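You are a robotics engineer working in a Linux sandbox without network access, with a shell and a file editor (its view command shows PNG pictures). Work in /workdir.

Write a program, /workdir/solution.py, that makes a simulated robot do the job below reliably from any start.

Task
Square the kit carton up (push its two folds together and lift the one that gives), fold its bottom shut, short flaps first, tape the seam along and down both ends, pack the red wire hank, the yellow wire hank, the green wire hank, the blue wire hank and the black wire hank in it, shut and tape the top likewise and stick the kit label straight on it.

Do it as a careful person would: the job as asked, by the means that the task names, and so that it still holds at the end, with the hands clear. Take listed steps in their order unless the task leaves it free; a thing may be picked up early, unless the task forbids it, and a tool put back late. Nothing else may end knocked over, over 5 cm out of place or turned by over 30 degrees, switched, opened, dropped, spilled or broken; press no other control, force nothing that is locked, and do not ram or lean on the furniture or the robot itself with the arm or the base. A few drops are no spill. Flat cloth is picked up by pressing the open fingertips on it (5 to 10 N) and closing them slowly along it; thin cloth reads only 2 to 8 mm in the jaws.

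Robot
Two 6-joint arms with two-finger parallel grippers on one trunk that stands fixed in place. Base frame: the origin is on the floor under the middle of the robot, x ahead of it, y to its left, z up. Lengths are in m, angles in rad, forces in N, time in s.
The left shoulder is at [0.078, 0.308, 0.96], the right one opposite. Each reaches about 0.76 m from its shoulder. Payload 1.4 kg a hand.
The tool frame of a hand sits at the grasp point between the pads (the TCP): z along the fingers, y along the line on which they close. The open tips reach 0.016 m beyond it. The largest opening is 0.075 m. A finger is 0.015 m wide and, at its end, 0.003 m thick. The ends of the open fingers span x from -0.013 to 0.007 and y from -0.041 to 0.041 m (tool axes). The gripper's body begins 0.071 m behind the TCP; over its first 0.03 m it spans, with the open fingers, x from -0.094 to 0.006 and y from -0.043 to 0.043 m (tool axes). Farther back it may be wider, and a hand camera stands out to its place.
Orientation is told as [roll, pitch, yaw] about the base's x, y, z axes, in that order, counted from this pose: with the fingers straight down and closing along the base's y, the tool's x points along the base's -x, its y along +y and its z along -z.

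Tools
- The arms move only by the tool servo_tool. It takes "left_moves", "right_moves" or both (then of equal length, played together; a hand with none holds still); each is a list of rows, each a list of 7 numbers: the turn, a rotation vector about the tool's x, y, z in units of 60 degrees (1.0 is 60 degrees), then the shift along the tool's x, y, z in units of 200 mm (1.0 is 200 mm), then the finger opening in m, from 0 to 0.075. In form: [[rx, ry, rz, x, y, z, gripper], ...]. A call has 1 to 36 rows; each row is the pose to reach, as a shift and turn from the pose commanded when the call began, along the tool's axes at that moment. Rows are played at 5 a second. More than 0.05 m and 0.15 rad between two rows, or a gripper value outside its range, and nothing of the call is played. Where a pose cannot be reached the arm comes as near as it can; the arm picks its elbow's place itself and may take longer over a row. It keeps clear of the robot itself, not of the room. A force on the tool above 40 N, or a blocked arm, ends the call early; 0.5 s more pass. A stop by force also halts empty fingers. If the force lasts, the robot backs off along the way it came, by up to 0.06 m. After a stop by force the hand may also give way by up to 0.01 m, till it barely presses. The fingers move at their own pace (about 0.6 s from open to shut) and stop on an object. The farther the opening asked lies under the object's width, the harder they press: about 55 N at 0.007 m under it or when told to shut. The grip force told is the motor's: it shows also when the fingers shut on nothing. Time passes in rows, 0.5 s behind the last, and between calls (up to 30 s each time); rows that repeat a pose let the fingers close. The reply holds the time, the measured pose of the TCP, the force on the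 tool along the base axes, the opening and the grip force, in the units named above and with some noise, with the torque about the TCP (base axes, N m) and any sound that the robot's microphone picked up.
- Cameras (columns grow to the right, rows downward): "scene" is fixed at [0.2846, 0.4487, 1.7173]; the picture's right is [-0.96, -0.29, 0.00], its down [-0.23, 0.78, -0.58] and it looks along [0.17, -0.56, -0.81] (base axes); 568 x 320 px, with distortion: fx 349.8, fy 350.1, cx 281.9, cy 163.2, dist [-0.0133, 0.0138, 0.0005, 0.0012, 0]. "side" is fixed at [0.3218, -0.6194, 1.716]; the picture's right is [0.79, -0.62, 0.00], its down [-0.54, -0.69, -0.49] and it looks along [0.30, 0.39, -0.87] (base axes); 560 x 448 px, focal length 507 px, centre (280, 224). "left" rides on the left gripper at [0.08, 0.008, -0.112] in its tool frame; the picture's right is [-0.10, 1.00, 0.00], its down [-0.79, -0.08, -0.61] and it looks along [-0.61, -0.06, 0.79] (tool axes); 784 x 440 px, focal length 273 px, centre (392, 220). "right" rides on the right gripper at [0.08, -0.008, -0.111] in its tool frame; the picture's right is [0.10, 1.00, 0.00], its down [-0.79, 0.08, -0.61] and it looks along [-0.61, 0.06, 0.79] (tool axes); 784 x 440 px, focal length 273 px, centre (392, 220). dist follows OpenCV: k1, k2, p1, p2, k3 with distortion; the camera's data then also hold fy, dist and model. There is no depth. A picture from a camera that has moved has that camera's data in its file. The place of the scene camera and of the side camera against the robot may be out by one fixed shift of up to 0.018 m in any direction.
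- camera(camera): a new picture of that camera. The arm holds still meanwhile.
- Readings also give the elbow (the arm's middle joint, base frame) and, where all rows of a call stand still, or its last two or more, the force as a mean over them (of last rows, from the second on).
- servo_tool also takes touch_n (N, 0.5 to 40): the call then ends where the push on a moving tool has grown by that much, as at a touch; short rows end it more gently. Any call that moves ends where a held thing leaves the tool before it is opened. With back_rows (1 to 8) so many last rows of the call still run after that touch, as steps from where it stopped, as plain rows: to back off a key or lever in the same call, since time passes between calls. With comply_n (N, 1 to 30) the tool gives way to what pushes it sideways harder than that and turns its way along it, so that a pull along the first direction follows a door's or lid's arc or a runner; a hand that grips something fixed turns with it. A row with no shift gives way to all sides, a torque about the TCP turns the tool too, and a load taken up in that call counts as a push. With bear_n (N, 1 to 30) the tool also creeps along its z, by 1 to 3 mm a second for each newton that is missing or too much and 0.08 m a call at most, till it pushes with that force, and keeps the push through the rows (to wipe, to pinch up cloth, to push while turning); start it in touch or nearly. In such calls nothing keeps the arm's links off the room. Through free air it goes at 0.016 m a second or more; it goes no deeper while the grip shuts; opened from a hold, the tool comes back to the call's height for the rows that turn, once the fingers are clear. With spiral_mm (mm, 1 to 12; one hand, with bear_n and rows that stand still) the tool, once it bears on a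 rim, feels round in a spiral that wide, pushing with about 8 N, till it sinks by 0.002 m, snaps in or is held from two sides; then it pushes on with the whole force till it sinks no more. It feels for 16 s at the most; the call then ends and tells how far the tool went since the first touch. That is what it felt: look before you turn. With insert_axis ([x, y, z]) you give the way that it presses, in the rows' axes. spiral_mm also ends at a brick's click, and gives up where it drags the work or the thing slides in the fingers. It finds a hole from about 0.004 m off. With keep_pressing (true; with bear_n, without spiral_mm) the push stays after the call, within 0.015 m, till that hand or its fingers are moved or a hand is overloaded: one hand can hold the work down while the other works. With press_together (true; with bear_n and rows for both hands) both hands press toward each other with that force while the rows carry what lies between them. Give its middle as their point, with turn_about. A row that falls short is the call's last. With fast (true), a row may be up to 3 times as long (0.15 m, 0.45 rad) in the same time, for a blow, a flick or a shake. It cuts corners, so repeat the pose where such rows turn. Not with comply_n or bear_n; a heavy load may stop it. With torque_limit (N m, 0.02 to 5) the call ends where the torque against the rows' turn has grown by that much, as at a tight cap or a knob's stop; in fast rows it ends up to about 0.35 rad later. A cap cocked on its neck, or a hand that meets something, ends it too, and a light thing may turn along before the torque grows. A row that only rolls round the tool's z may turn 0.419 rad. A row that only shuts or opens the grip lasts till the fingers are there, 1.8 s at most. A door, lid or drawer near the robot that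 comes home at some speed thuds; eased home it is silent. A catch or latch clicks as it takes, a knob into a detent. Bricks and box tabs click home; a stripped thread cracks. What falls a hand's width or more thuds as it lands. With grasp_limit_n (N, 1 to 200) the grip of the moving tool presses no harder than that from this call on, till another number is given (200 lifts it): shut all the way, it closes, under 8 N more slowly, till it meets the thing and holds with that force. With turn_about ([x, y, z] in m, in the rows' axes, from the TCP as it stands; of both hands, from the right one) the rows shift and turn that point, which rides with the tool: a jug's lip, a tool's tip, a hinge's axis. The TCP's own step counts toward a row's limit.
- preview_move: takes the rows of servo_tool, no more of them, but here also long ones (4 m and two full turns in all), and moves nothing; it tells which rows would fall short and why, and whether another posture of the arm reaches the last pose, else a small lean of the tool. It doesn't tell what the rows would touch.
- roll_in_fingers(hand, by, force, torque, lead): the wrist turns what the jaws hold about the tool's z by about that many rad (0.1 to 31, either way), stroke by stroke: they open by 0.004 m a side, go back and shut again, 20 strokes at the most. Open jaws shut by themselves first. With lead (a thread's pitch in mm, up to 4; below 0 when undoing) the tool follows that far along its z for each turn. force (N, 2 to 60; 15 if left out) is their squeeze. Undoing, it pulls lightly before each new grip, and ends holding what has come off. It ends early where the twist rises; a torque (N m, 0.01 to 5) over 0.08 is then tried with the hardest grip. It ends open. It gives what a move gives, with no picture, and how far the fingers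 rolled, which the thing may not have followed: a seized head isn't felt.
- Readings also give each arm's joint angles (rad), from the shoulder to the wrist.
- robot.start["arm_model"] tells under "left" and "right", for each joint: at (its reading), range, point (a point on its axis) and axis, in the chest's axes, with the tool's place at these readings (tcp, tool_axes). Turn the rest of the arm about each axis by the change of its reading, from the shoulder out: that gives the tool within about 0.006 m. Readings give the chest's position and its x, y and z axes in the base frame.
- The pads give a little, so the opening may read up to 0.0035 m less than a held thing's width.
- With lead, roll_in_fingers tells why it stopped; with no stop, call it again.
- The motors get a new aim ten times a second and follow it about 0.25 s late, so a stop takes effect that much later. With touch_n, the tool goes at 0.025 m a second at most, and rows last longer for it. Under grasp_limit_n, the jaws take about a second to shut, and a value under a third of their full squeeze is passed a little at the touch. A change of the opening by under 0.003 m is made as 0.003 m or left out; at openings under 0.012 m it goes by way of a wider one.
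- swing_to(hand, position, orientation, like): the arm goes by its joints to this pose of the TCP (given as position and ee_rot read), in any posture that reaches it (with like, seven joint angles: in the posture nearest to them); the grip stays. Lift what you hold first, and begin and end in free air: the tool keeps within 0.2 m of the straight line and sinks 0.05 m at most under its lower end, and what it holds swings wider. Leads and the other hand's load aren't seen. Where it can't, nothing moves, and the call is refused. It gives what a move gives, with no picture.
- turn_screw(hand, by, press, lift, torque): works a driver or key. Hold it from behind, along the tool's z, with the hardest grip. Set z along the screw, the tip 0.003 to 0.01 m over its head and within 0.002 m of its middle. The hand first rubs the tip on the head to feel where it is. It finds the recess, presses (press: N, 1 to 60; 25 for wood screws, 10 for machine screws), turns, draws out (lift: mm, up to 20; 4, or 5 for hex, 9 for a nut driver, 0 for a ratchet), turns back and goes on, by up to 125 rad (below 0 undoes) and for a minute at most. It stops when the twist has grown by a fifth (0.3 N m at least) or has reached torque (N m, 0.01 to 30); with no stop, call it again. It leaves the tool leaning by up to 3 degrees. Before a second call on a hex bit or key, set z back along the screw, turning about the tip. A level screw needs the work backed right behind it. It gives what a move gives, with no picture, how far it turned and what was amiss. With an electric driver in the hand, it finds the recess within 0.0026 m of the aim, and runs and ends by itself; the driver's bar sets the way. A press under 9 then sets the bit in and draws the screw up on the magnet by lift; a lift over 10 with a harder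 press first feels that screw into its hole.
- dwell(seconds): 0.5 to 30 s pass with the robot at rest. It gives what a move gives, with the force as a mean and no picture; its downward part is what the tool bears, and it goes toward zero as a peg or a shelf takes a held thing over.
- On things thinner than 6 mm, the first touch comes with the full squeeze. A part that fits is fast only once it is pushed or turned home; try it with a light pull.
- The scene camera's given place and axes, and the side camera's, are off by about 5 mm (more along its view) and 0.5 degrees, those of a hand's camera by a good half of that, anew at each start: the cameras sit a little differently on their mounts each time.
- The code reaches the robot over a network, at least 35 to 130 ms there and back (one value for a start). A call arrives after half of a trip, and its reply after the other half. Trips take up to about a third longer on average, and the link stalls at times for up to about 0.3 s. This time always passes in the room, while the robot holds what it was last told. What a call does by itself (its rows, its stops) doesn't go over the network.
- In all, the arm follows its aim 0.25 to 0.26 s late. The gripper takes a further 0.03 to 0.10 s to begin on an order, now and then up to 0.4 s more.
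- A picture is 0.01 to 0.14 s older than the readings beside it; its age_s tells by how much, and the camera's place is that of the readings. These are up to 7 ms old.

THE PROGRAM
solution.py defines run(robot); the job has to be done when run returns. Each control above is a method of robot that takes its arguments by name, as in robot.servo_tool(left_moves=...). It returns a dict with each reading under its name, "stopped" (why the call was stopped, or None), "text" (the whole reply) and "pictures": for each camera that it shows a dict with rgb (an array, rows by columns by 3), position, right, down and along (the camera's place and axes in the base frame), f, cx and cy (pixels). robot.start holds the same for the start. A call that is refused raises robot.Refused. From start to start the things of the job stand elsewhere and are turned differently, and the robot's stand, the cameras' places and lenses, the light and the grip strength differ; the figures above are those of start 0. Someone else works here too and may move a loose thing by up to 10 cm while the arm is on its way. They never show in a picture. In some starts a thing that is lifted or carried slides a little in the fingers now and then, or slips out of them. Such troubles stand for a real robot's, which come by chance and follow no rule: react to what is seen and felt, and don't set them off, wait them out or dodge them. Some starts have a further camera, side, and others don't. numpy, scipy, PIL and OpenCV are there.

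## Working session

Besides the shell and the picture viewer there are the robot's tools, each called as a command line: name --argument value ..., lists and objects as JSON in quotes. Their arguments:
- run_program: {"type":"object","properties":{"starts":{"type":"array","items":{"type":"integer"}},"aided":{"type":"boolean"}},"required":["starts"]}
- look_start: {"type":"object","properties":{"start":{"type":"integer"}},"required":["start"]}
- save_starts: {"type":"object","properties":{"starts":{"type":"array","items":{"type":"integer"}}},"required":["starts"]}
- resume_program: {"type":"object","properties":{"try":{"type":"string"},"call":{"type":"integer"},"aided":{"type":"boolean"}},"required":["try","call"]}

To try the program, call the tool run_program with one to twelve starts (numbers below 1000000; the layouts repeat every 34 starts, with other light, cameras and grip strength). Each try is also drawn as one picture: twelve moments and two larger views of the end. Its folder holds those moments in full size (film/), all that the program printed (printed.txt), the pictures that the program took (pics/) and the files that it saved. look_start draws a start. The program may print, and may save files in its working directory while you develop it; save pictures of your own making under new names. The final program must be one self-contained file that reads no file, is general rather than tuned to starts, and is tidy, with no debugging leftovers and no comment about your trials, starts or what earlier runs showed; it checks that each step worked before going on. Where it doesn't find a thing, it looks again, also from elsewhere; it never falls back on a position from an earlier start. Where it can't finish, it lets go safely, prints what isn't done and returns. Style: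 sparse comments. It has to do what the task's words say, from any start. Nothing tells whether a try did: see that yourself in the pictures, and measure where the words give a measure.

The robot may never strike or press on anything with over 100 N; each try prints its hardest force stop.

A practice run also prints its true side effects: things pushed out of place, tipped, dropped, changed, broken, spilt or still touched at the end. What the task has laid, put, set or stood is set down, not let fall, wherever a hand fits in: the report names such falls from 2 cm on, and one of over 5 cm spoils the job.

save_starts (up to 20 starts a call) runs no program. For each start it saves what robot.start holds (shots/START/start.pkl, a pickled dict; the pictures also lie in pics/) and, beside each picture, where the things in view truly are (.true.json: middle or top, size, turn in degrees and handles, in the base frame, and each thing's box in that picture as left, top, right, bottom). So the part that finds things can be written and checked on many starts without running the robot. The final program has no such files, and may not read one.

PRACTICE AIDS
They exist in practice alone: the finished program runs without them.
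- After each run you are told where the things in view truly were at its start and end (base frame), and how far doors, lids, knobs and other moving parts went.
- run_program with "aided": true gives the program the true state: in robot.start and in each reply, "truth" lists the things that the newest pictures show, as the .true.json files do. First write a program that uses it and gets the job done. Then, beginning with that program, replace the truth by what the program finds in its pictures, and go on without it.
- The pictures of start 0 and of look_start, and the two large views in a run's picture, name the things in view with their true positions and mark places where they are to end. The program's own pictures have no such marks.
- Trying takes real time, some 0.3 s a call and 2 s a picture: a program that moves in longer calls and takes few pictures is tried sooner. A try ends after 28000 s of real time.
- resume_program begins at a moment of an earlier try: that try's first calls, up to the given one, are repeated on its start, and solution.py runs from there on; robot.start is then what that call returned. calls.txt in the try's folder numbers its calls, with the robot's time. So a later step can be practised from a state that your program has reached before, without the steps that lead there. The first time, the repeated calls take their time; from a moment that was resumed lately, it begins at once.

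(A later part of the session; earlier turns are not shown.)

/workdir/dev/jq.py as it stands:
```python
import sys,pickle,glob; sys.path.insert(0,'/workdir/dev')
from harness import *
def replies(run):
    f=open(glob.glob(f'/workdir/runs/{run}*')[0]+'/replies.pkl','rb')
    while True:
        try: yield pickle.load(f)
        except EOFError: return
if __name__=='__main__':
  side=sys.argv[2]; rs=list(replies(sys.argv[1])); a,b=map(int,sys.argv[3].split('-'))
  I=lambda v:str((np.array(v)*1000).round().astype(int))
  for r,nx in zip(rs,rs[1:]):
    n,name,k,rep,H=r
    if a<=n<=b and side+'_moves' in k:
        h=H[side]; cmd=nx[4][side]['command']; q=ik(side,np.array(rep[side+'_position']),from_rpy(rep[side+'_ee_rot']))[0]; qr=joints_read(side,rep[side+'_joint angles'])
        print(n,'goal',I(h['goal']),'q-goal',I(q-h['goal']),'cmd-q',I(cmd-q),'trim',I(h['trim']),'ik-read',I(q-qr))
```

```bash
cd /workdir; cat dev/devrun.py dev/harness.py dev/mk.sh dev/lg.sh; cat /tmp/x.py; cat dev/gunx.py
```

```text
from harness import *
from gunx import pose,press,gun_axes
from job import *
class Truth:
    def __init__(s,log,rig): s.log,s.rig=log,rig
    def note(s,*cams): looks(s.rig,*(cams or ('left','right')))
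    def trace(s):
        t=T(s.log,'kit carton'); i=T(s.log,'kit carton inside'); c=np.array(t[0]['centre']) if t else None
        if t: print('      G-c',[round(norm(((tip_of(h)-c)*vec(1,0,1))),3) for h in(s.rig.left,s.rig.right)],i and {k:v for k,v in i[0].items() if k in('top','centre','tilt','yaw')})
    def on_end(s):
        looks(s.rig,'scene'); a=[vec(*T(s.log,'kit carton '+n)[0]['centre']) for n in('right wall','right top flap')] if T(s.log,'kit carton right top flap') else [vec(.47,-.12,0),vec(.4,-.12,0)]
        if norm((a[0]-a[1])[:2])<0.03: a=[vec(.47,-.12,0),vec(.4,-.12,0)]
        print('   on end',a); return a[0],unit((a[0]-a[1])*vec(1,1,0))
    def hanks(s):
        looks(s.rig,'scene'); H=[vec(*t['centre']) for t in T(s.log,'wire hank')]; print('   hanks',*H); return H
    def fixtures(s):
        return [block(vec(.636,.13),0.815,az(-6),(.06,.06))]
    def flat(s):
        looks(s.rig,'scene'); c,u,v=carton_truth(s.log); return c,u
    def lying(s):
        c,u=s.flat(); return c,u,wall(s.log)
    def upright(s):
        looks(s.rig,'scene'); t=T(s.log,'kit carton')[0]; u=az(t['yaw']); high=t['centre'][2]>0.82
        th=rad(wall(s.log) if wall(s.log)>0 else 90); n=np.cross(Z,u)*(1 if high else -1)
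        c=vec(*t['centre'][:2],0.9 if high else 0.8315)+0.0715*(u*np.cos(th)+n*np.sin(th)); a=u if abs(u[1])>0.6 else n
        print('   box',c,a); return c,a*np.sign(a[1])
    def gun(s):
        G=turn(Z,rad(7)); return vec(0.459,-0.526,TABLE)+G@vec(0.0345,0.008,0),G
    def box(s):
        looks(s.rig,'scene'); c,a,w,F=walls(s.log); return c,a,wall(s.log)
def play(robot,steps,ck=None,eyes=Truth):
    log,rig,extra=begin(robot,ck); job=Job(rig,eyes(log,rig)); vars(job).update(extra)
    for st in steps:
        print('==',st); name,*args=st if isinstance(st,tuple) else (st,)
        (name(job,*args) if callable(name) else getattr(job,name)(*args))
        save(log,rig,**{k:v for k,v in vars(job).items() if k not in('rig','eyes','left','right')})
    return job
"""Development only: logging, checkpoints."""
import pickle,time,os,glob,json
from motion import *
np.set_printoptions(precision=3,suppress=True,linewidth=200)
STD={'stopped','text','time_s','chest position','chest axes','truth','pictures','taken'}
def short(n): return ''.join(w[0] for w in n.replace('kit carton ','').replace('back','Kack').split()).upper()
def truth_line(tr):
    out=[];ang=[]
    for t in tr or []:
        if t['name']=='kit carton': out.append(f"C{t['centre']} yaw{t.get('yaw')} tilt{t.get('tilt')}")
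        elif 'now' in t: ang.append(f"{short(t['name'])}={t['now']:.0f}") if abs(t['now'])>=0.5 and short(t['name']) not in('KW',) else 0
    return ' '.join(out+sorted(ang))
class Log:
    def __init__(s,robot,n=0):
        s.r=robot;s.start=robot.start;s.Refused=robot.Refused;s.n=n;s.truth=robot.start.get('truth');s.last='';s.rig=None;s.quiet=False
        s.f=open('replies.pkl','wb')
    def __getattr__(s,name):
        def f(**k):
            t=time.time(); s.n+=1
            try: r=getattr(s.r,name)(**k)
            except s.Refused as e:
                print(f'#{s.n} {name} REFUSED',e); raise
            pickle.dump((s.n,name,k,{a:b for a,b in r.items() if a!='pictures'},s.rig and {h:dict(vars(getattr(s.rig,h))) for h in SIDES}),s.f); s.f.flush()
            if r.get('truth'): s.truth=r['truth']
            if name=='camera':
                p=r['pictures'][k['camera']]
                import cv2
                cv2.imwrite(f"c{s.n:03d}_{k['camera']}.jpg",p['rgb'][:,:,::-1],[1,97])
                pickle.dump({a:b for a,b in p.items() if a!='rgb'},open(f"c{s.n:03d}_{k['camera']}.pkl",'wb'))
                print(f"#{s.n} cam {k['camera']} ({time.time()-t:.1f}s)"); return r
            o=f"#{s.n} t{r.get('time_s')} "+('' if name=='servo_tool' else name)
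            for h in SIDES:
                if h+'_moves' in k or k.get('hand')==h or name=='dwell':
                    if h+'_position' not in r: continue
                    o+=f" {h[0].upper()}{np.array(r[h+'_position'])}{np.array(r[h+'_ee_rot']).round(2)} F{np.array(r.get(h+'_mean force',r[h+'_wrist_force'])).round()} o{r[h+'_opening']}"
                    H=s.rig and getattr(s.rig,h)
                    if H and h+'_moves' in k:
                        P,R=H.p,H.R
                        o+=f" e{((np.array(r[h+'_position'])-P)*1000).round().astype(int)}{np.degrees(log_rot(from_rpy(r[h+'_ee_rot'])@R.T)).round().astype(int)}"
            ex={a:b for a,b in r.items() if a not in STD and not a.startswith(('left_','right_')) and 'joints allow' not in a and a!='stops so far'}
            if r.get('stopped'): o+=f" STOP {r['stopped']}"
            if ex: o+=f" {ex}"
            tl=truth_line(r.get('truth'))
            if tl!=s.last: o+='\n      '+tl; s.last=tl
            import re
            print(re.sub(r'(?<=\S) +(?=[\d\]-])',' ',o).replace('[ ','['),flush=True); return r
        return f
def T(log,name):
    return [t for t in log.truth if t['name']==name]
def save(log,rig,**extra):
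    d={h:vars(getattr(rig,h)) for h in SIDES}
    pickle.dump((log.n,d,extra),open(f'ck{log.n}.pkl','wb')); print('CHECKPOINT',log.n)
def begin(robot,ck=None):
    import sys; sys.stdout=open('log.txt','w',buffering=1)
    log=Log(robot); rig=Rig(log); log.rig=rig; extra={}
    if ck:
        log.n,d,extra=pickle.load(open(glob.glob(f'/workdir/runs/{ck[0]}*/ck{ck[1]}.pkl')[0],'rb'))
        for h in SIDES:
            H=getattr(rig,h); vars(H).update({'exact':False,**d[h]})
    return log,rig,extra
def look_pose(side,target,along,dist,right=None):
    """tool pose whose camera looks along `along` at target (target seen in upper part of the picture)."""
    z=unit(along); R=tool_axes(z,y=np.cross(z,-X) if right is None else right)
    return np.array(target)-R@vec(0.08,0,-0.112)-dist*z,R
def view(side,target,az,el,dist,tilt=0.3,rolls=np.linspace(-3.1,3.1,32)):
    """camera at azimuth az, elevation el (deg) from the target"""
    az,el=np.radians([az,el]); d=-vec(np.cos(el)*np.cos(az),np.cos(el)*np.sin(az),np.sin(el))
    best=None
    for r in rolls:
        R=tool_axes(d,y=np.cross(d,Z+0.01*X))@turn(Z,r)@turn(Y,tilt)
        p=np.array(target)-d*dist-R@vec(0.08,0,-0.112)
        low=min((p+R@vec(*c))[2] for c in [(0,.04,.016),(0,-.04,.016),(-.094,.045,-.07),(-.094,-.045,-.07),(.1,0,-.11)])
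        m=ik(side,p,R)[1]-0.05*abs(R[:,1]@Y-1)
        if best is None or min(m,0.3)+min(0,low-0.82)*5>best[0]: best=(min(m,0.3)+min(0,low-0.82)*5,p,R,low)
    return best

def carton_truth(log):
    t=T(log,'kit carton')[0]; a=np.radians(t['yaw']); u=vec(np.cos(a),np.sin(a),0)
    return vec(*t['centre'][:2],TABLE),u,np.cross(Z,u)
def wall(log):
    for t in log.truth or []:
        if t['name'] in('kit carton left wall','kit carton right wall'): return t['now']
        if t['name']=='kit carton back wall': return 180-t['now']
    return -1
TIP=vec(-0.003,0,0.016)
def tip(p,R,g=None): return (np.array(p)-R@TIP,R,g)
def rad(a): return np.radians(a)
def looks(rig,*names):
    for n in names: rig.picture(n)
def margins(side,poses):
    out=[]
    for p in poses:
        q,m=ik(side,p[0],p[1]); out.append((round(m,2),round(chain(side,q)[0][2][0],2)))
    return ' '.join(f'{a}/{b}' for a,b in out)
def st(log,rig=None):
    t=T(log,'kit carton inside'); print('   inside',t and t[0])
def az(a): return vec(np.cos(rad(a)),np.sin(rad(a)),0)
def ori(kx,ky,yaw): return tool_axes(vec(kx,ky,-1),x=-az(yaw))
def inside(log,z=0.8975):
    t=T(log,'kit carton inside')[0]; s=az(t['yaw']); s=s if s[0]+s[1]>0 else -s
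    return vec(*t['top'][:2],z),s,np.cross(Z,s)
def arc(H,inn,a,r=0.052): return H+r*(Z*np.cos(rad(a))+inn*np.sin(rad(a)))+0.006*(-inn*np.cos(rad(a))+Z*np.sin(rad(a)))
def mix(a,keys,vals): return [np.interp(a,keys,v) for v in zip(*vals)]
def walls(log):
    """centre of the rim and, for each flap, the middle of its hinge and its inward normal"""
    t=T(log,'kit carton')[0]; c,s,w=inside(log); th=rad(wall(log)); u=az(t['yaw']); f=vec(*t['centre'][:2],c[2])
    n=unit((c-f)*vec(1,1,0)); n=np.cross(Z,u)*np.sign(np.cross(Z,u)@n); side=u*np.cos(th)+n*np.sin(th)
    m=f+0.07*side; k=np.cross(Z,side); k=k*np.sign(k@s)
    return m,s,w,{'near':(m-0.1*s,k),'far':(m+0.1*s,-k),'left':(m+0.07*side*np.sign(side@w),-w),'right':(m-0.07*side*np.sign(side@w),w)}

def folder(c,inn,half,a,lean,f=0,out=0,up=0,r=0.054,g=0.055):
    n=inn*np.cos(rad(a))-Z*np.sin(rad(a))
    R=tool_axes(inn*np.sin(rad(lean))-Z*np.cos(rad(lean)),x=-inn)
    p=c-half*inn+r*(Z*np.cos(rad(a))+inn*np.sin(rad(a)))-0.006*n-out*inn+up*Z
    return (*tip(p,R,g),f*n)
#!/bin/bash
# mk.sh RUN CALL "steps" (RUN = s: from the start of that start number); extra code on stdin if 4th arg is -
cd /workdir
{ echo "import sys; sys.path.insert(0,'/workdir/dev')"; echo "from devrun import *"
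  [ "$4" = - ] && cat
  echo "def run(robot):"
  if [ "$1" = s ]; then echo "    play(robot,[$3])"; else echo "    play(robot,[$3],ck=('$1',$2))"; fi; } > solution.py
python dev/dry.py $1 $2 2>&1 | tail -${N:-12}
#!/bin/bash
cd /workdir; d=$(ls -d runs/${2:-}* | tail -1); echo $d; cat $d/log.txt | sed 's/ o0.0 / /g; s/{.stops so far.*//; s/STOP stopped in row/STOP/; s/\([^0-9]\)0\.\([0-9]\)/\1.\2/g; s/\. / /g; s/\.\]/]/g; s/the force on the tool passed its limit/force/; s/the arm was blocked.*/blocked/' | cut -c1-${1:-190} | head -${H:-70}
c=vec(0.437,-0.133,0.904); s,w=X,Y
at=lambda a,up,att=30,f=0,g=0:(*pose(c+a*s+(0.012+up)*Z,att),press(-f*Z+g*s,att))
def roller(job):
    R=job.right; G=R.rot@GUN_HAND.T; p=R.pos+G@(ROLLER-GRIP)
    print('      roller',((p-c)*1000).round(),'att',round(np.degrees(np.arctan2(G[0,0],-G[2,0]))),'roll',round(np.degrees(np.arcsin(G[2,2]))),'yaw',round(np.degrees(np.arcsin(G[0,2]))))
def mv(job,*ps,**k):
    job.rig.move({job.right:list(ps)},**k); roller(job)
from harness import *
ROLLER=vec(.105,-.062,.028); GRIP=vec(-.095,-.026,.026)
f=np.radians(40); Rt=tool_axes(vec(np.sin(f),0,-np.cos(f)),y=Y)
def gun_axes(d,att):
    a=np.radians(att); e1=-np.cos(a)*Z-np.sin(a)*d; e2=np.sin(a)*Z-np.cos(a)*d
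    return np.column_stack([e1,e2,np.cross(e1,e2)])
def gun(log):
    t=[t for t in log.truth if 'tape' in t['name']]; print('   ',t); return t
def pose(roller,att=37,d=-X):
    G=gun_axes(d,att); return (roller+G@(GRIP-ROLLER),G@Rt,None)
def press(F,att=37,d=-X):
    return np.r_[F,np.cross(gun_axes(d,att)@(ROLLER-GRIP),F)]
```

View /workdir/start0/pics/000_scene.png

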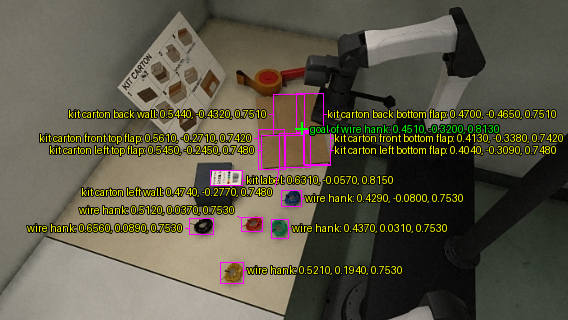

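View /workdir/start0/pics/000_side.png

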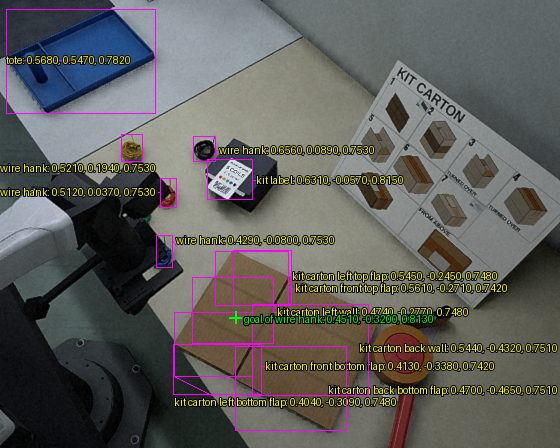

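```bash
cd /workdir; H=120 dev/lg.sh 170 065 | tail -75; ls runs/065_start20; cat dev/geo.py dev/dry.py dev/sheet.py dev/crop.py
```

```text
   hanks [ .654 -.028  .753] [.385 .316 .753] [.45  .219 .753] [.313 .194 .753] [.444 .095 .753]
grip room .025
#155 t274.5  L[.311 .195 .961][-0 -.01 -.41] F[-7 4 -4] o.075 e[1 -1 1][0 0 -1]
#156 t276.3  L[.306 .195 .819][-0 .01 -.41] F[1 -1 4] o.075 e[-4 0 -1][0 1 -1]
      C[.482, -.074, .787] yaw-67.0 tilt90 FTF=1 KBF=90 KTF=1 LBF=90 LTF=0 LW=93 RTF=-4
#157 t277.4  L[.313 .194 .821][0 -.01 -.39] F[-6 2 2] o.075 e[3 -1 1][0 0 0]
#158 t278.4  L[.31 .195 .82 ][0 0 -.39] F[1 -0 4] o.075 e[0 0 0][0 0 1]
#159 t280.0  L[.308 .196 .76 ][0 .01 -.39] F[-0 -0 4] o.075 e[-3 1 0][0 0 1]
      C[.482, -.074, .787] yaw-67.0 tilt90 FBF=90 KBF=90 KTF=1 LBF=90 LTF=0 LW=93 RTF=-4
#160 t281.7  L[.308 .196 .76 ][0 0 -.39] F[0 -1 4] o.0459 e[-2 1 0][0 0 1]
#161 t284.1  L[.315 .195 .961][0 -.01 -.39] F[0 1 -5] o.0459 e[5 0 1][0 -1 1]
      C[.482, -.074, .787] yaw-67.0 tilt90 FTF=1 KTF=1 LBF=90 LTF=0 LW=93 RTF=-4 RW=93
#162 t286.9  L[.409 -.112 .952][-.33 -.01 .39] F[-9 9 -4] o.0459 e[-1 -3 -4][0 0 0]
      C[.482, -.074, .787] yaw-67.0 tilt90 FTF=1 KBF=90 KTF=1 LTF=0 LW=93 RTF=-4 RW=93
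#163 t288.0  L[.409 -.109 .95 ][-.32 0 .4 ] F[12 -12 3] o.0459 e[-1 1 -6][1 1 0]
#164 t289.0  L[.414 -.113 .969][-.38 -.03 .39] F[10 -10 4] o.0459 e[3 -3 13][-2 -2 0]
#165 t292.4  L[.424 -.121 .849][-.2 -.15 .44] F[0 4 22] o.0459 e[33 16 57][3 -10 3]
      C[.488, -.073, .787] yaw-67.0 tilt84 FBF=90 FTF=1 KBF=90 KTF=1 RBF=90 RTF=-4 RW=93
#166 cam scene (1.2s)
#167 t294.0  L[.39 -.138 .791][-.18 .04 .41] F[-5 6 5] o.0549 e[-1 -1 -1][0 0 1]
      C[.493, -.069, .795] yaw-66.0 tilt93 FBF=90 KBF=90 LBF=90 RBF=90 RTF=-4 RW=93
#168 t296.6  L[.41 -.112 .961][-.35 -.02 .39] F[1 -2 -3] o.0549 e[-1 -2 5][-1 -1 0]
      C[.495, -.068, .787] yaw-66.0 tilt90 FTF=-1 KBF=90 LTF=0 LW=93 RTF=-4 RW=93
#169 cam scene (1.2s)
   box [ .428 -.094  .832] [ .407 -.914  0   ]
#170 cam scene (1.1s)
   hanks [ .654 -.028  .753] [.385 .316 .753] [.45  .219 .753] [ .406 -.127  .759] [.444 .095 .753]
grip room .025
#171 t300.6  L[.374 .317 .959][0 .03 .05] F[10 0 3] o.075 e[-8 1 -1][0 2 0]
      C[.495, -.068, .787] yaw-66.0 tilt90 LTF=0 LW=93 RTF=-4 RW=93
#172 t302.4  L[.378 .318 .819][0 .01 .05] F[0 -0 4] o.075 e[-4 2 -1][0 1 0]
#173 t303.4  L[.383 .315 .82 ][-0 -0 .05] F[-9 2 1] o.075 e[1 0 0][0 0 0]
#174 t305.1  L[.379 .315 .76 ][-0 .01 .05] F[-0 2 4] o.075 e[-3 -1 0][0 1 0]
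      C[.495, -.068, .787] yaw-66.0 tilt90 LBF=90 LTF=0 LW=93 RTF=-4 RW=93
#175 t306.7  L[.379 .315 .759][-0 .01 .05] F[-1 2 5] o.0527 e[-3 -1 -1][0 0 0]
#176 t309.1  L[.386 .315 .96 ][-0 -.01 .05] F[1 1 -4] o.0527 e[4 -1 0][0 -1 0]
      C[.495, -.068, .787] yaw-66.0 tilt90 LTF=0 LW=93 RTF=-4 RW=93
#177 t312.4  L[.406 -.072 .954][-.22 -.03 .41] F[-12 10 -5] o.0527 e[-3 -3 -2][0 0 -1]
      C[.495, -.068, .787] yaw-66.0 tilt90 FTF=-1 LBF=90 LTF=0 LW=93 RTF=-4 RW=93
#178 t313.5  L[.408 -.071 .956][-.22 -.03 .42] F[1 -1 -4] o.0527 e[0 -1 0][0 0 0]
#179 t317.1  L[.424 -.086 .836][-.11 -.13 .48] F[0 4 16] o.0527 e[42 -3 46][-1 -11 3]
      C[.503, -.076, .786] yaw-66.0 tilt80 FBF=90 KBF=90 LBF=90 LTF=0 LW=93
#180 cam scene (1.3s)
#181 t318.7  L[.385 -.09 .788][-.03 .03 .44] F[3 -3 5] o.0617 e[2 -7 -2][-1 -1 1]
      C[.512, -.071, .793] yaw-65.0 tilt92 FBF=90 KBF=90 LBF=90 LTF=0 LW=93 RBF=90
#182 t321.6  L[.407 -.069 .961][-.22 -.04 .42] F[7 -7 4] o.0617 e[-1 1 5][0 0 0]
      C[.513, -.07, .787] yaw-65.0 tilt90 FTF=-1 KBF=90 LBF=90 LW=93 RTF=-4
#183 cam scene (1.4s)
   box [ .447 -.097  .832] [ .423 -.906  0   ]
#184 cam scene (1.3s)
   hanks [ .654 -.028  .753] [ .397 -.077  .76 ] [.45  .219 .753] [ .431 -.126  .759] [.444 .095 .753]
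grip room .025
#185 t324.8  L[.445 .223 .958][0 .01 -.19] F[14 -4 3] o.0747 e[-2 3 -2][0 1 1]
      C[.513, -.07, .787] yaw-65.0 tilt90 FTF=-1 LBF=90 LW=93 RTF=-4
#186 t326.6  L[.444 .223 .816][0 .02 -.2 ] F[0 0 3] o.0747 e[-3 3 -4][0 1 0]
      C[.513, -.07, .787] yaw-65.0 tilt90 FBF=90 FTF=-1 LBF=90 LW=93 RTF=-4
#187 t327.6  L[.446 .22 .817][0 0 -.21] F[8 -1 -2] o.0747 e[-1 0 -3][0 0 0]
#188 t328.7  L[.447 .219 .818][0 0 -.2] F[1 0 -5] o.0747 e[0 -1 -2][0 0 0]
#189 t330.5  L[.444 .219 .758][0 .01 -.2 ] F[0 0 4] o.0747 e[-3 -1 -2][0 1 0]
#190 t332.5  L[.445 .219 .758][-0 .01 -.2 ] F[-0 1 5] o.0459 e[-2 -1 -2][0 1 0]
#191 t335.2  L[.45 .218 .961][-0 -.01 -.2 ] F[-12 4 -4] o.0456 e[3 -1 1][0 -1 0]
      C[.513, -.07, .787] yaw-65.0 tilt90 FTF=-1 LBF=90 LW=93 RTF=-4
#192 t340.8  L[.458 -.108 .954][.31 .07 -2.7 ] F[2 -2 3] o.0456 e[0 -7 -2][-1 0 0]
      C[.513, -.07, .787] yaw-65.0 tilt90 FBF=90 FTF=-1 LW=93 RTF=-4 RW=93
#193 t341.9  L[.454 -.097 .945][.26 .07 -2.7 ] F[8 -10 1] o.0456 e[-4 4 -11][2 1 0]
#194 t342.9  L[.461 -.102 .962][.31 .09 -2.68] F[7 -8 1] o.0456 e[3 -1 7][-1 -1 0]
#195 t346.5  L[.493 -.098 .859][.25 .01 -2.7 ] F[-2 7 24] o.0456 e[1 7 67][-3 1 0]
      C[.513, -.07, .788] yaw-65.0 tilt90 FBF=90 FTF=-3 KTF=26 LW=93 RBF=90 RTF=-4 RW=93
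#196 cam scene (1.4s)
#197 t349.3  L[.494 -.095 .865][.25 0 -2.7 ] F[-2 2 -1] o.0546 e[2 10 73][-4 1 0] {'left hand out of reach, approached as far as the arm can': "row 1 (row 1: the arm can'
      C[.514, -.07, .787] yaw-65.0 tilt90 FBF=90 FTF=-1 KTF=7 RBF=90 RTF=-4 RW=93
#198 t350.1 swing_to L[.494 -.095 .865][.25 0 -2.7 ] F[-0 0 -0] o.0546
#199 t353.0  L[.46 -.102 .965][.32 .08 -2.68] F[-1 3 -5] o.0546 e[2 -1 9][-1 -1 0]
      C[.511, -.069, .787] yaw-64.0 tilt90 FBF=90 FTF=-1 KTF=6 LW=93 RTF=-4 RW=93
#200 cam scene (1.0s)
c130_scene.jpg
c130_scene.pkl
c131_scene.jpg
c131_scene.pkl
c145_scene.jpg
c145_scene.pkl
c153_scene.jpg
c153_scene.pkl
c154_scene.jpg
c154_scene.pkl
c166_scene.jpg
c166_scene.pkl
c169_scene.jpg
c169_scene.pkl
c170_scene.jpg
c170_scene.pkl
c180_scene.jpg
c180_scene.pkl
c183_scene.jpg
c183_scene.pkl
c184_scene.jpg
c184_scene.pkl
c196_scene.jpg
c196_scene.pkl
c200_scene.jpg
c200_scene.pkl
c201_scene.jpg
c201_scene.pkl
c210_scene.jpg
c210_scene.pkl
calls.txt
ck144.pkl
ck151.pkl
ck213.pkl
film
film.png
log.txt
pics
printed.txt
replies.pkl
solution.py
"""Development only: rough shapes for clearance checks and drawings."""
from harness import *
from scipy.spatial import cKDTree
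import cv2
def boxpts(lo,hi,d=0.008):
    g=[np.linspace(a,b,max(2,int((b-a)/d)+2)) for a,b in zip(lo,hi)]
    P=np.stack(np.meshgrid(*g,indexing='ij'),-1).reshape(-1,3)
    return P[((np.abs(P-lo)<1e-9)|(np.abs(P-hi)<1e-9)).any(1)]
def cyl(a,b,r,d=0.01):
    a,b=np.array(a,float),np.array(b,float); R=tool_axes(b-a,y=vec(.3,.5,.81))
    ang=np.linspace(0,6.283,max(6,int(6.283*r/d)),endpoint=False)
    ring=(R[:,:2]@np.array([np.cos(ang),np.sin(ang)])).T
    return np.vstack([a+(b-a)*t+r*ring for t in np.linspace(0,1,int(norm(b-a)/d)+2)]+[e+r*k*ring for e in(a,b) for k in(.1,.55)])
def fingers(g):
    out=[]
    for z in np.linspace(0.016,-0.071,12):
        k=(0.016-z)/0.087; th=min(0.031,0.003+0.033*k); xl=-0.011-0.07*k
        for s in(-1,1):
            for x in np.linspace(xl,0.006,int((0.006-xl)/0.008)+2):
                out+=[(x,s*g/2,z),(x,s*(g/2+th),z)]
    return np.array(out)
BODY=np.vstack([boxpts(vec(-.094,-.045,-.10),vec(.006,.045,-.071)),cyl((-.044,0,-.1),(-.044,0,-.195),.031),
   boxpts(vec(-.022,-.024,-.026),vec(.022,.024,0))@turn(Y,-0.658).T+vec(.08,0,-.112),cyl((-.02,0,-.125),(.07,0,-.123),.009)])
def hand_pts(side,p,R,g=0,arm=True,finger=True):
    P=[p+BODY@R.T]+([p+fingers(g or 0)@R.T] if finger else [])
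    if arm:
        q,m=ik(side,p,R); pts,_=chain(side,q); ax=(R@turn(Z,-q[5]))[:,0]
        P+=[cyl(pts[3]-0.035*ax,pts[3]+0.05*ax,.031,.015),cyl(pts[3],pts[2],.032,.015),cyl(pts[2],pts[1],.032,.02),cyl(pts[1],pts[0],.035,.02)]
    return np.vstack(P)
def gap(A,B): return float(cKDTree(A).query(B)[0].min())
def quad(a,u,v,d=0.008):
    return np.array([a+u*i+v*j for i in np.linspace(0,1,int(norm(u)/d)+2) for j in np.linspace(0,1,int(norm(v)/d)+2)])
def carton_pts(c,s,short=(0,0),long=(0,0),depth=0.16,up=Z,walls=True):
    w=np.cross(up,s); P=[]
    for e,a,b in zip((-1,1),short,long):
        if walls: P+=[quad(c+e*.1*s-.07*w,.14*w,-depth*up),quad(c+e*.07*w-.1*s,.2*s,-depth*up)]
        if a is not None: P.append(quad(c+e*.1*s-.068*w,.136*w,.07*(up*np.cos(rad(a))-e*s*np.sin(rad(a)))))
        if b is not None: P.append(quad(c+e*.07*w-.098*s,.196*s,.07*(up*np.cos(rad(b))-e*w*np.sin(rad(b)))))
    return np.vstack(P)
def draw(rows,c,s=X,size=380,span=0.62,name='/workdir/out/g.png'):
    """rows: list of lists of point sets; three views each"""
    w=np.cross(Z,s); cols=[(60,120,190),(220,80,0),(0,0,220),(0,150,0),(120,120,120),(200,0,200)]; out=[]
    for sets in rows:
        ims=[]
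        for a,b in((-Y,X),(s,Z),(-w,Z)):
            im=np.full((size,size,3),255,'u1')
            for P,col in zip(sets,cols):
                uv=np.c_[(P-c)@a,-(P-c)@b]/span*size+size/2
                for x,y in uv.astype(int): cv2.circle(im,(x,y),1,col,-1)
            if b is Z: yy=int((c[2]-TABLE)/span*size+size/2); cv2.line(im,(0,yy),(size,yy),(0,0,0))
            cv2.rectangle(im,(0,0),(size-1,size-1),(0,0,0)); ims.append(im)
        out.append(np.vstack(ims))
    cv2.imwrite(name,np.hstack(out))
def az(a): return vec(np.cos(rad(a)),np.sin(rad(a)),0)
"""dry.py RUN CALL : plays solution.py on an ideal robot from that moment; tells reach and clearance."""
import sys,os,glob,pickle,runpy,builtins
sys.path.insert(0,'/workdir/dev')
from geo import *
import motion,harness
def replies(run):
    f=open(glob.glob(f'/workdir/runs/{run}*')[0]+'/replies.pkl','rb')
    while True:
        try: yield pickle.load(f)
        except EOFError: return
state={}; rs=[]
if sys.argv[1]=='s':
    import json
    state=pickle.load(open(f'/workdir/shots/{sys.argv[2]}/start.pkl','rb')); state['truth']=[t for f in glob.glob(f'/workdir/shots/{sys.argv[2]}/pics/*.true.json') for t in json.load(open(f))['things']]
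else: rs=[r for r in replies(sys.argv[1]) if r[0]<=int(sys.argv[2])]
for r in rs: state.update({k:v for k,v in r[3].items() if v is not None and 'mean' not in k and 'reach' not in k})
out=sys.stdout; rig0=[None]; poses=[]
class Fake:
    class Refused(Exception): pass
    start=dict(state,stopped=None,text='')
    def __getattr__(s,name):
        def f(**k):
            r=dict(s.start)
            if name=='camera': r['pictures']={k['camera']:{'rgb':np.zeros((8,8,3),'u1')}}; return r
            for h in(rig0[0].left,rig0[0].right) if rig0[0] else ():
                r[h.side+'_position']=h.p.tolist(); r[h.side+'_ee_rot']=to_rpy(h.R).tolist()
            return r
        return f
old=motion.Rig.move
def move(self,paths,**k):
    rig0[0]=self; cur={h:(h.p,h.R,h.g) for h in(self.left,self.right)}; worst=9; wm={}
    for i in range(max(map(len,paths.values()))):
        nxt={h:tuple(o if n is None else n for o,n in zip(cur[h],paths[h][i][:3])) if h in paths and i<len(paths[h]) else cur[h] for h in cur}
        for t in(.33,.66,1):
            b={h:motion.blend((*cur[h],0),(*nxt[h],0),t)[:3] for h in cur}
            worst=min(worst,gap(*[hand_pts(h.side,*b[h]) for h in cur]))
            for h in paths: wm[h.side[0]]=min(wm.get(h.side[0],9),round(ik(h.side,b[h][0],eased(h.side,*b[h][:2]))[1],2))
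        cur=nxt
    poses.append({h.side:cur[h] for h in cur})
    import traceback; ln=[f.lineno for f in traceback.extract_stack() if 'solution' in f.filename or 'job' in f.filename][-1]
    if worst<0.035 or min(wm.values())<0.02: print(len(poses)-1,'line',ln,'gap',round(worst,3),{a:float(b) for a,b in wm.items()},file=out)
    return old(self,paths,**k)
motion.Rig.move=move
os.makedirs('/tmp/dry',exist_ok=True); os.chdir('/tmp/dry')
try: runpy.run_path('/workdir/solution.py')['run'](Fake()); print('dry run ok',file=out)
finally: pickle.dump(poses,open('/tmp/dry/poses.pkl','wb'))
import sys,cv2,numpy as np,glob,os
# sheet.py run cols scale n1 n2 ...   (hand pictures are turned upright)
run=sorted(glob.glob(f'/workdir/runs/{sys.argv[1]}*'))[-1]; cols=int(sys.argv[2]); sc=float(sys.argv[3])
sel=sys.argv[4:]
fs=sorted(glob.glob(run+'/c*.jpg'),key=lambda f:int(os.path.basename(f)[1:].split('_')[0]))
def ok(f):
    b=os.path.basename(f); n=int(b[1:].split('_')[0])
    cams=[s for s in sel if s.isalpha()]; nums=[s for s in sel if not s.isalpha()]
    if cams and not any(c in b for c in cams): return False
    if not nums: return True
    for s in nums:
        a=s.split('-')
        if int(a[0])<=n<=int(a[-1]): return True
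ims=[]
for f in filter(ok,fs):
    im=cv2.imread(f)
    if 'left' in f or 'right' in f: im=im[::-1,::-1]
    m=np.percentile(im,97); im=(np.clip(im/max(m,60),0,1.1)**0.8*225).astype('u1')
    k=min(784/im.shape[1],440/im.shape[0])*sc
    im=cv2.resize(im,None,fx=k,fy=k,interpolation=cv2.INTER_AREA if k<1 else cv2.INTER_CUBIC)
    cv2.putText(im,os.path.basename(f)[1:-4],(4,16),0,0.55,(0,255,255),1); ims.append(im)
H=max(i.shape[0] for i in ims);W=max(i.shape[1] for i in ims)
ims=[cv2.copyMakeBorder(i,0,H-i.shape[0],0,W-i.shape[1],0) for i in ims]
while len(ims)%cols: ims.append(ims[0]*0)
cv2.imwrite('/workdir/out/a.png',np.vstack([np.hstack(ims[i:i+cols]) for i in range(0,len(ims),cols)]))
print(run,len(ims))
import sys,cv2,numpy as np,glob,os,pickle
from ortho import proj
# crop.py run x y z half_m cols [numbers|cams] : pictures cut round a point
run=sorted(glob.glob(f'/workdir/runs/{sys.argv[1]}*'))[-1]; P=np.array(sys.argv[2:5],float); half=float(sys.argv[5]); cols=int(sys.argv[6]); sel=sys.argv[7:]
fs=sorted(glob.glob(run+'/c*.jpg'),key=lambda f:int(os.path.basename(f)[1:].split('_')[0])); ims=[]; S=min(500,1560//cols)
cams=[s for s in sel if s.isalpha()]; nums=[s.split('-') for s in sel if not s.isalpha()]
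for f in fs:
    b=os.path.basename(f); n=int(b[1:].split('_')[0])
    if cams and not any(c in b for c in cams) or nums and not any(int(a[0])<=n<=int(a[-1]) for a in nums): continue
    p=pickle.load(open(f[:-3]+'pkl','rb')); im=cv2.imread(f); al=P-p['position']; d=np.linalg.norm(al); al/=d
    r=np.cross(al,[0,0,1.]); r/=np.linalg.norm(r); dn=np.cross(al,r); g=np.linspace(-half,half,S)
    uv,z=proj(p,P+g[None,:,None]*r+g[:,None,None]*dn); uv[z<0.01]=-9
    o=cv2.remap(im,uv[...,0].astype('f4'),uv[...,1].astype('f4'),cv2.INTER_CUBIC); o=(np.clip(o/max(np.percentile(o,97),60),0,1.1)**0.8*225).astype('u1')
    cv2.putText(o,b[1:-4],(4,16),0,0.55,(0,255,255),1); ims.append(o)
while len(ims)%cols: ims.append(ims[0]*0)
cv2.imwrite('/workdir/out/a.png',np.vstack([np.hstack(ims[i:i+cols]) for i in range(0,len(ims),cols)]))
```

```bash
cd /workdir; cat dev/fit.py dev/ortho.py dev/lay.py; head -c 1500 shots/3/pics/000_left.true.json; echo; cat shots/3/pics/000_left.json | head -c 900; echo; ls shots/3 shots/3/pics; ls runs | wc -l; df -h /workdir | tail -1; nproc; python -c "import cv2,scipy,numpy;print(cv2.__version__,scipy.__version__,numpy.__version__)"; pip list 2>/dev/null | head -40
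```

```text
import sys; sys.path.insert(0,'/workdir/dev')
from jq import *
def levers(side,q):
    pts,R=chain(side,q); J=jacobian(side,q)
    # gravity torque of a unit mass at the hand's middle, at the elbow
    c=pts[3]+R@vec(0.01,0,0.06); w=np.r_[Z,np.cross(c-pts[4],Z)]
    return J.T@w
D={}
for run in ['040_start20','040_start3','040_start7','040_start14']:
    rs=list(replies(run))
    for side in SIDES:
        prev=None; rows=[]
        for r,nx in zip(rs,rs[1:]):
            n,name,k,rep,H=r; cmd=nx[4][side]['command']; q=joints_read(side,rep[side+'_joint angles'])
            if prev is not None: rows.append((q-prev,cmd-q,levers(side,q),q,H[side]['slack']))
            prev=q
        D[run,side]=[np.array(a) for a in zip(*rows)]
for j in range(6):
    print('joint',j)
    for key,(dq,lag,g,q,sl) in D.items():
        m=(np.abs(dq[:,j])>0.012)&(np.sign(dq[:,j])==np.sign(sl[:,j])); s=np.sign(dq[m,j]); G=g[m,j]; y=lag[m,j]*1000
        A=np.c_[np.ones(m.sum()),s]; c0=np.linalg.lstsq(A,y,rcond=None)[0]; r0=(y-A@c0).std()
        A=np.c_[np.ones(m.sum()),s,G,s*abs(G)]; c=np.linalg.lstsq(A,y,rcond=None)[0]
        print(' ',key[0][9:],key[1][0],m.sum(),c0.round(0),round(r0,1),'|',c.round(0),round((y-A@c).std(),1),G.mean().round(2),G.std().round(2))
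import pickle,cv2,numpy as np,sys
def proj(p,P):
    d=P-p['position']; x=d@p['right']; y=d@p['down']; z=d@p['along']
    x=x/z;y=y/z
    if 'dist' in p:
        k1,k2,p1,p2,k3=p['dist']; r=x*x+y*y; g=1+k1*r+k2*r*r+k3*r**3
        x,y=x*g+2*p1*x*y+p2*(r+2*x*x), y*g+p1*(r+2*y*y)+2*p2*x*y
    return np.stack([p['cx']+p['f']*x,p['cy']+p.get('fy',p['f'])*y],-1),z
def ortho(p,z=0.745,x0=0.1,x1=0.95,y0=-0.85,y1=0.55,res=0.003):
    X,Y=np.meshgrid(np.arange(x1,x0,-res),np.arange(y1,y0,-res),indexing='ij')
    uv,zz=proj(p,np.stack([X,Y,np.full_like(X,z)],-1))
    uv[zz<0.01]=-10
    return cv2.remap(p['rgb'],uv[...,0].astype('f4'),uv[...,1].astype('f4'),cv2.INTER_CUBIC)
if __name__=='__main__':
  for k in range(3):
    ims=[]
    for s in range(k*12,k*12+12):
        st=pickle.load(open(f'shots/{s%34}/start.pkl','rb'))
        im=ortho(st['pictures']['scene'],res=0.0025)[:,:,::-1].copy()
        cv2.putText(im,str(s),(5,25),0,0.8,(0,255,255),2)
        ims.append(im)
    cv2.imwrite(f'out/o{k}.png',np.vstack([np.hstack(ims[i:i+3]) for i in range(0,12,3)]))
import json,glob,numpy as np,cv2,pickle,sys
sys.path.insert(0,'/workdir/dev')
from ortho import ortho
def things(s):
    out=[]
    for f in sorted(glob.glob(f'/workdir/shots/{s}/pics/*.true.json')):
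        for t in json.load(open(f))['things']:
            if not any(t['name']==o['name'] and np.allclose(t.get('centre',t.get('top',0)),o.get('centre',o.get('top',0))) for o in out): out.append(t)
    return out
if __name__=='__main__':
  for k,rng in enumerate((range(0,18),range(18,34))):
    ims=[]
    for s in rng:
        st=pickle.load(open(f'/workdir/shots/{s}/start.pkl','rb')); res=0.004
        P=st['pictures']; im=ortho(P['scene'],x0=0.12,x1=0.92,y0=-0.8,y1=0.6,res=res)
        for n in('side','right'):
            if n in P:
                o=ortho(P[n],x0=0.12,x1=0.92,y0=-0.8,y1=0.6,res=res); m=im.sum(2)==0; im[m]=o[m]
        im=im[:,:,::-1].copy(); px=lambda x,y:(int((0.6-y)/res),int((0.92-x)/res))
        for t in things(s):
            if 'hank' in t['name']: cv2.circle(im,px(*t['centre'][:2]),9,(255,0,255),1)
        cv2.drawMarker(im,px(0.44,-0.15),(0,0,255),0,12); cv2.drawMarker(im,px(0.44,0),(255,0,0),0,8)
        cv2.putText(im,str(s)+('s' if 'side' in P else ''),(3,18),0,0.6,(0,255,255),2); ims.append(im)
    while len(ims)%4: ims.append(ims[0]*0)
    cv2.imwrite(f'/workdir/out/l{k}.png',np.vstack([np.hstack(ims[i:i+4]) for i in range(0,len(ims),4)]))
{"time_s": 0.0, "things": [{"name": "kit carton", "centre": [0.485, -0.277, 0.742], "size": [0.2, 0.091, 0.004], "yaw": -57.0, "tilt": 0, "foot_top_z": [0.74, 0.743], "box": [0, 224, 44, 246]}, {"name": "wire hank", "centre": [0.402, -0.073, 0.753], "size": [0.05, 0.061, 0.026], "yaw": -22.0, "tilt": 0, "foot_top_z": [0.74, 0.766], "box": [29, 198, 78, 235]}, {"name": "kit carton inside", "top": [0.452, -0.298, 0.813], "size": [0.188, 0.128], "yaw": -57.0}, {"name": "wire hank", "centre": [0.43, 0.107, 0.753], "size": [0.054, 0.059, 0.026], "yaw": -36.0, "tilt": 0, "foot_top_z": [0.74, 0.766], "box":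 [156, 202, 200, 232]}, {"name": "wire hank", "centre": [0.642, 0.151, 0.753], "size": [0.065, 0.052, 0.026], "yaw": 54.0, "tilt": 0, "foot_top_z": [0.74, 0.766]}, {"name": "wire hank", "centre": [0.525, 0.229, 0.753], "size": [0.048, 0.068, 0.026], "yaw": 86.0, "tilt": 0, "foot_top_z": [0.74, 0.766]}, {"name": "wire hank", "centre": [0.505, 0.007, 0.753], "size": [0.065, 0.046, 0.026], "yaw": 0.0, "tilt": 0, "foot_top_z": [0.74, 0.766], "box": [132, 243, 168, 277]}, {"name": "kit label", "centre": [0.631, -0.012, 0.815], "size": [0.056, 0.09, 0.0], "yaw": -65.0, "tilt": 0, "foot_top_z": [0.814, 0.816], "box": [128, 316, 194, 348]}, {"name": "kit carton left bottom flap", "centre": [0.404, -0.294, 0.748], "handles": [[0.393, -0.328, 0.749]], "moves": "turns", "axis": [0.55, -0.84, 0.03], "pivot": [0.434, -0.274, 0.748], "now": 0.0, "shut_open": [90.0, 0.0]}, {"name": "kit carton l
{"position": [0.2037, 0.4358, 1.0656], "right": [0.0808, 0.9967, -0.0127], "down": [0.801, -0.0573, 0.5959], "along": [0.5931, -0.0583, -0.8029], "f": 273.4, "cx": 392.0, "cy": 220.0, "age_s": 0.052}
shots/3:
pics
start.pkl

shots/3/pics:
000_left.json
000_left.png
000_left.true.json
000_right.json
000_right.png
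000_right.true.json
000_scene.json
000_scene.png
000_scene.true.json
000_side.json
000_side.png
000_side.true.json
66
/dev/vda        252G  2.0G   80G   3% /
2
4.12.0 1.16.1 2.3.5
```

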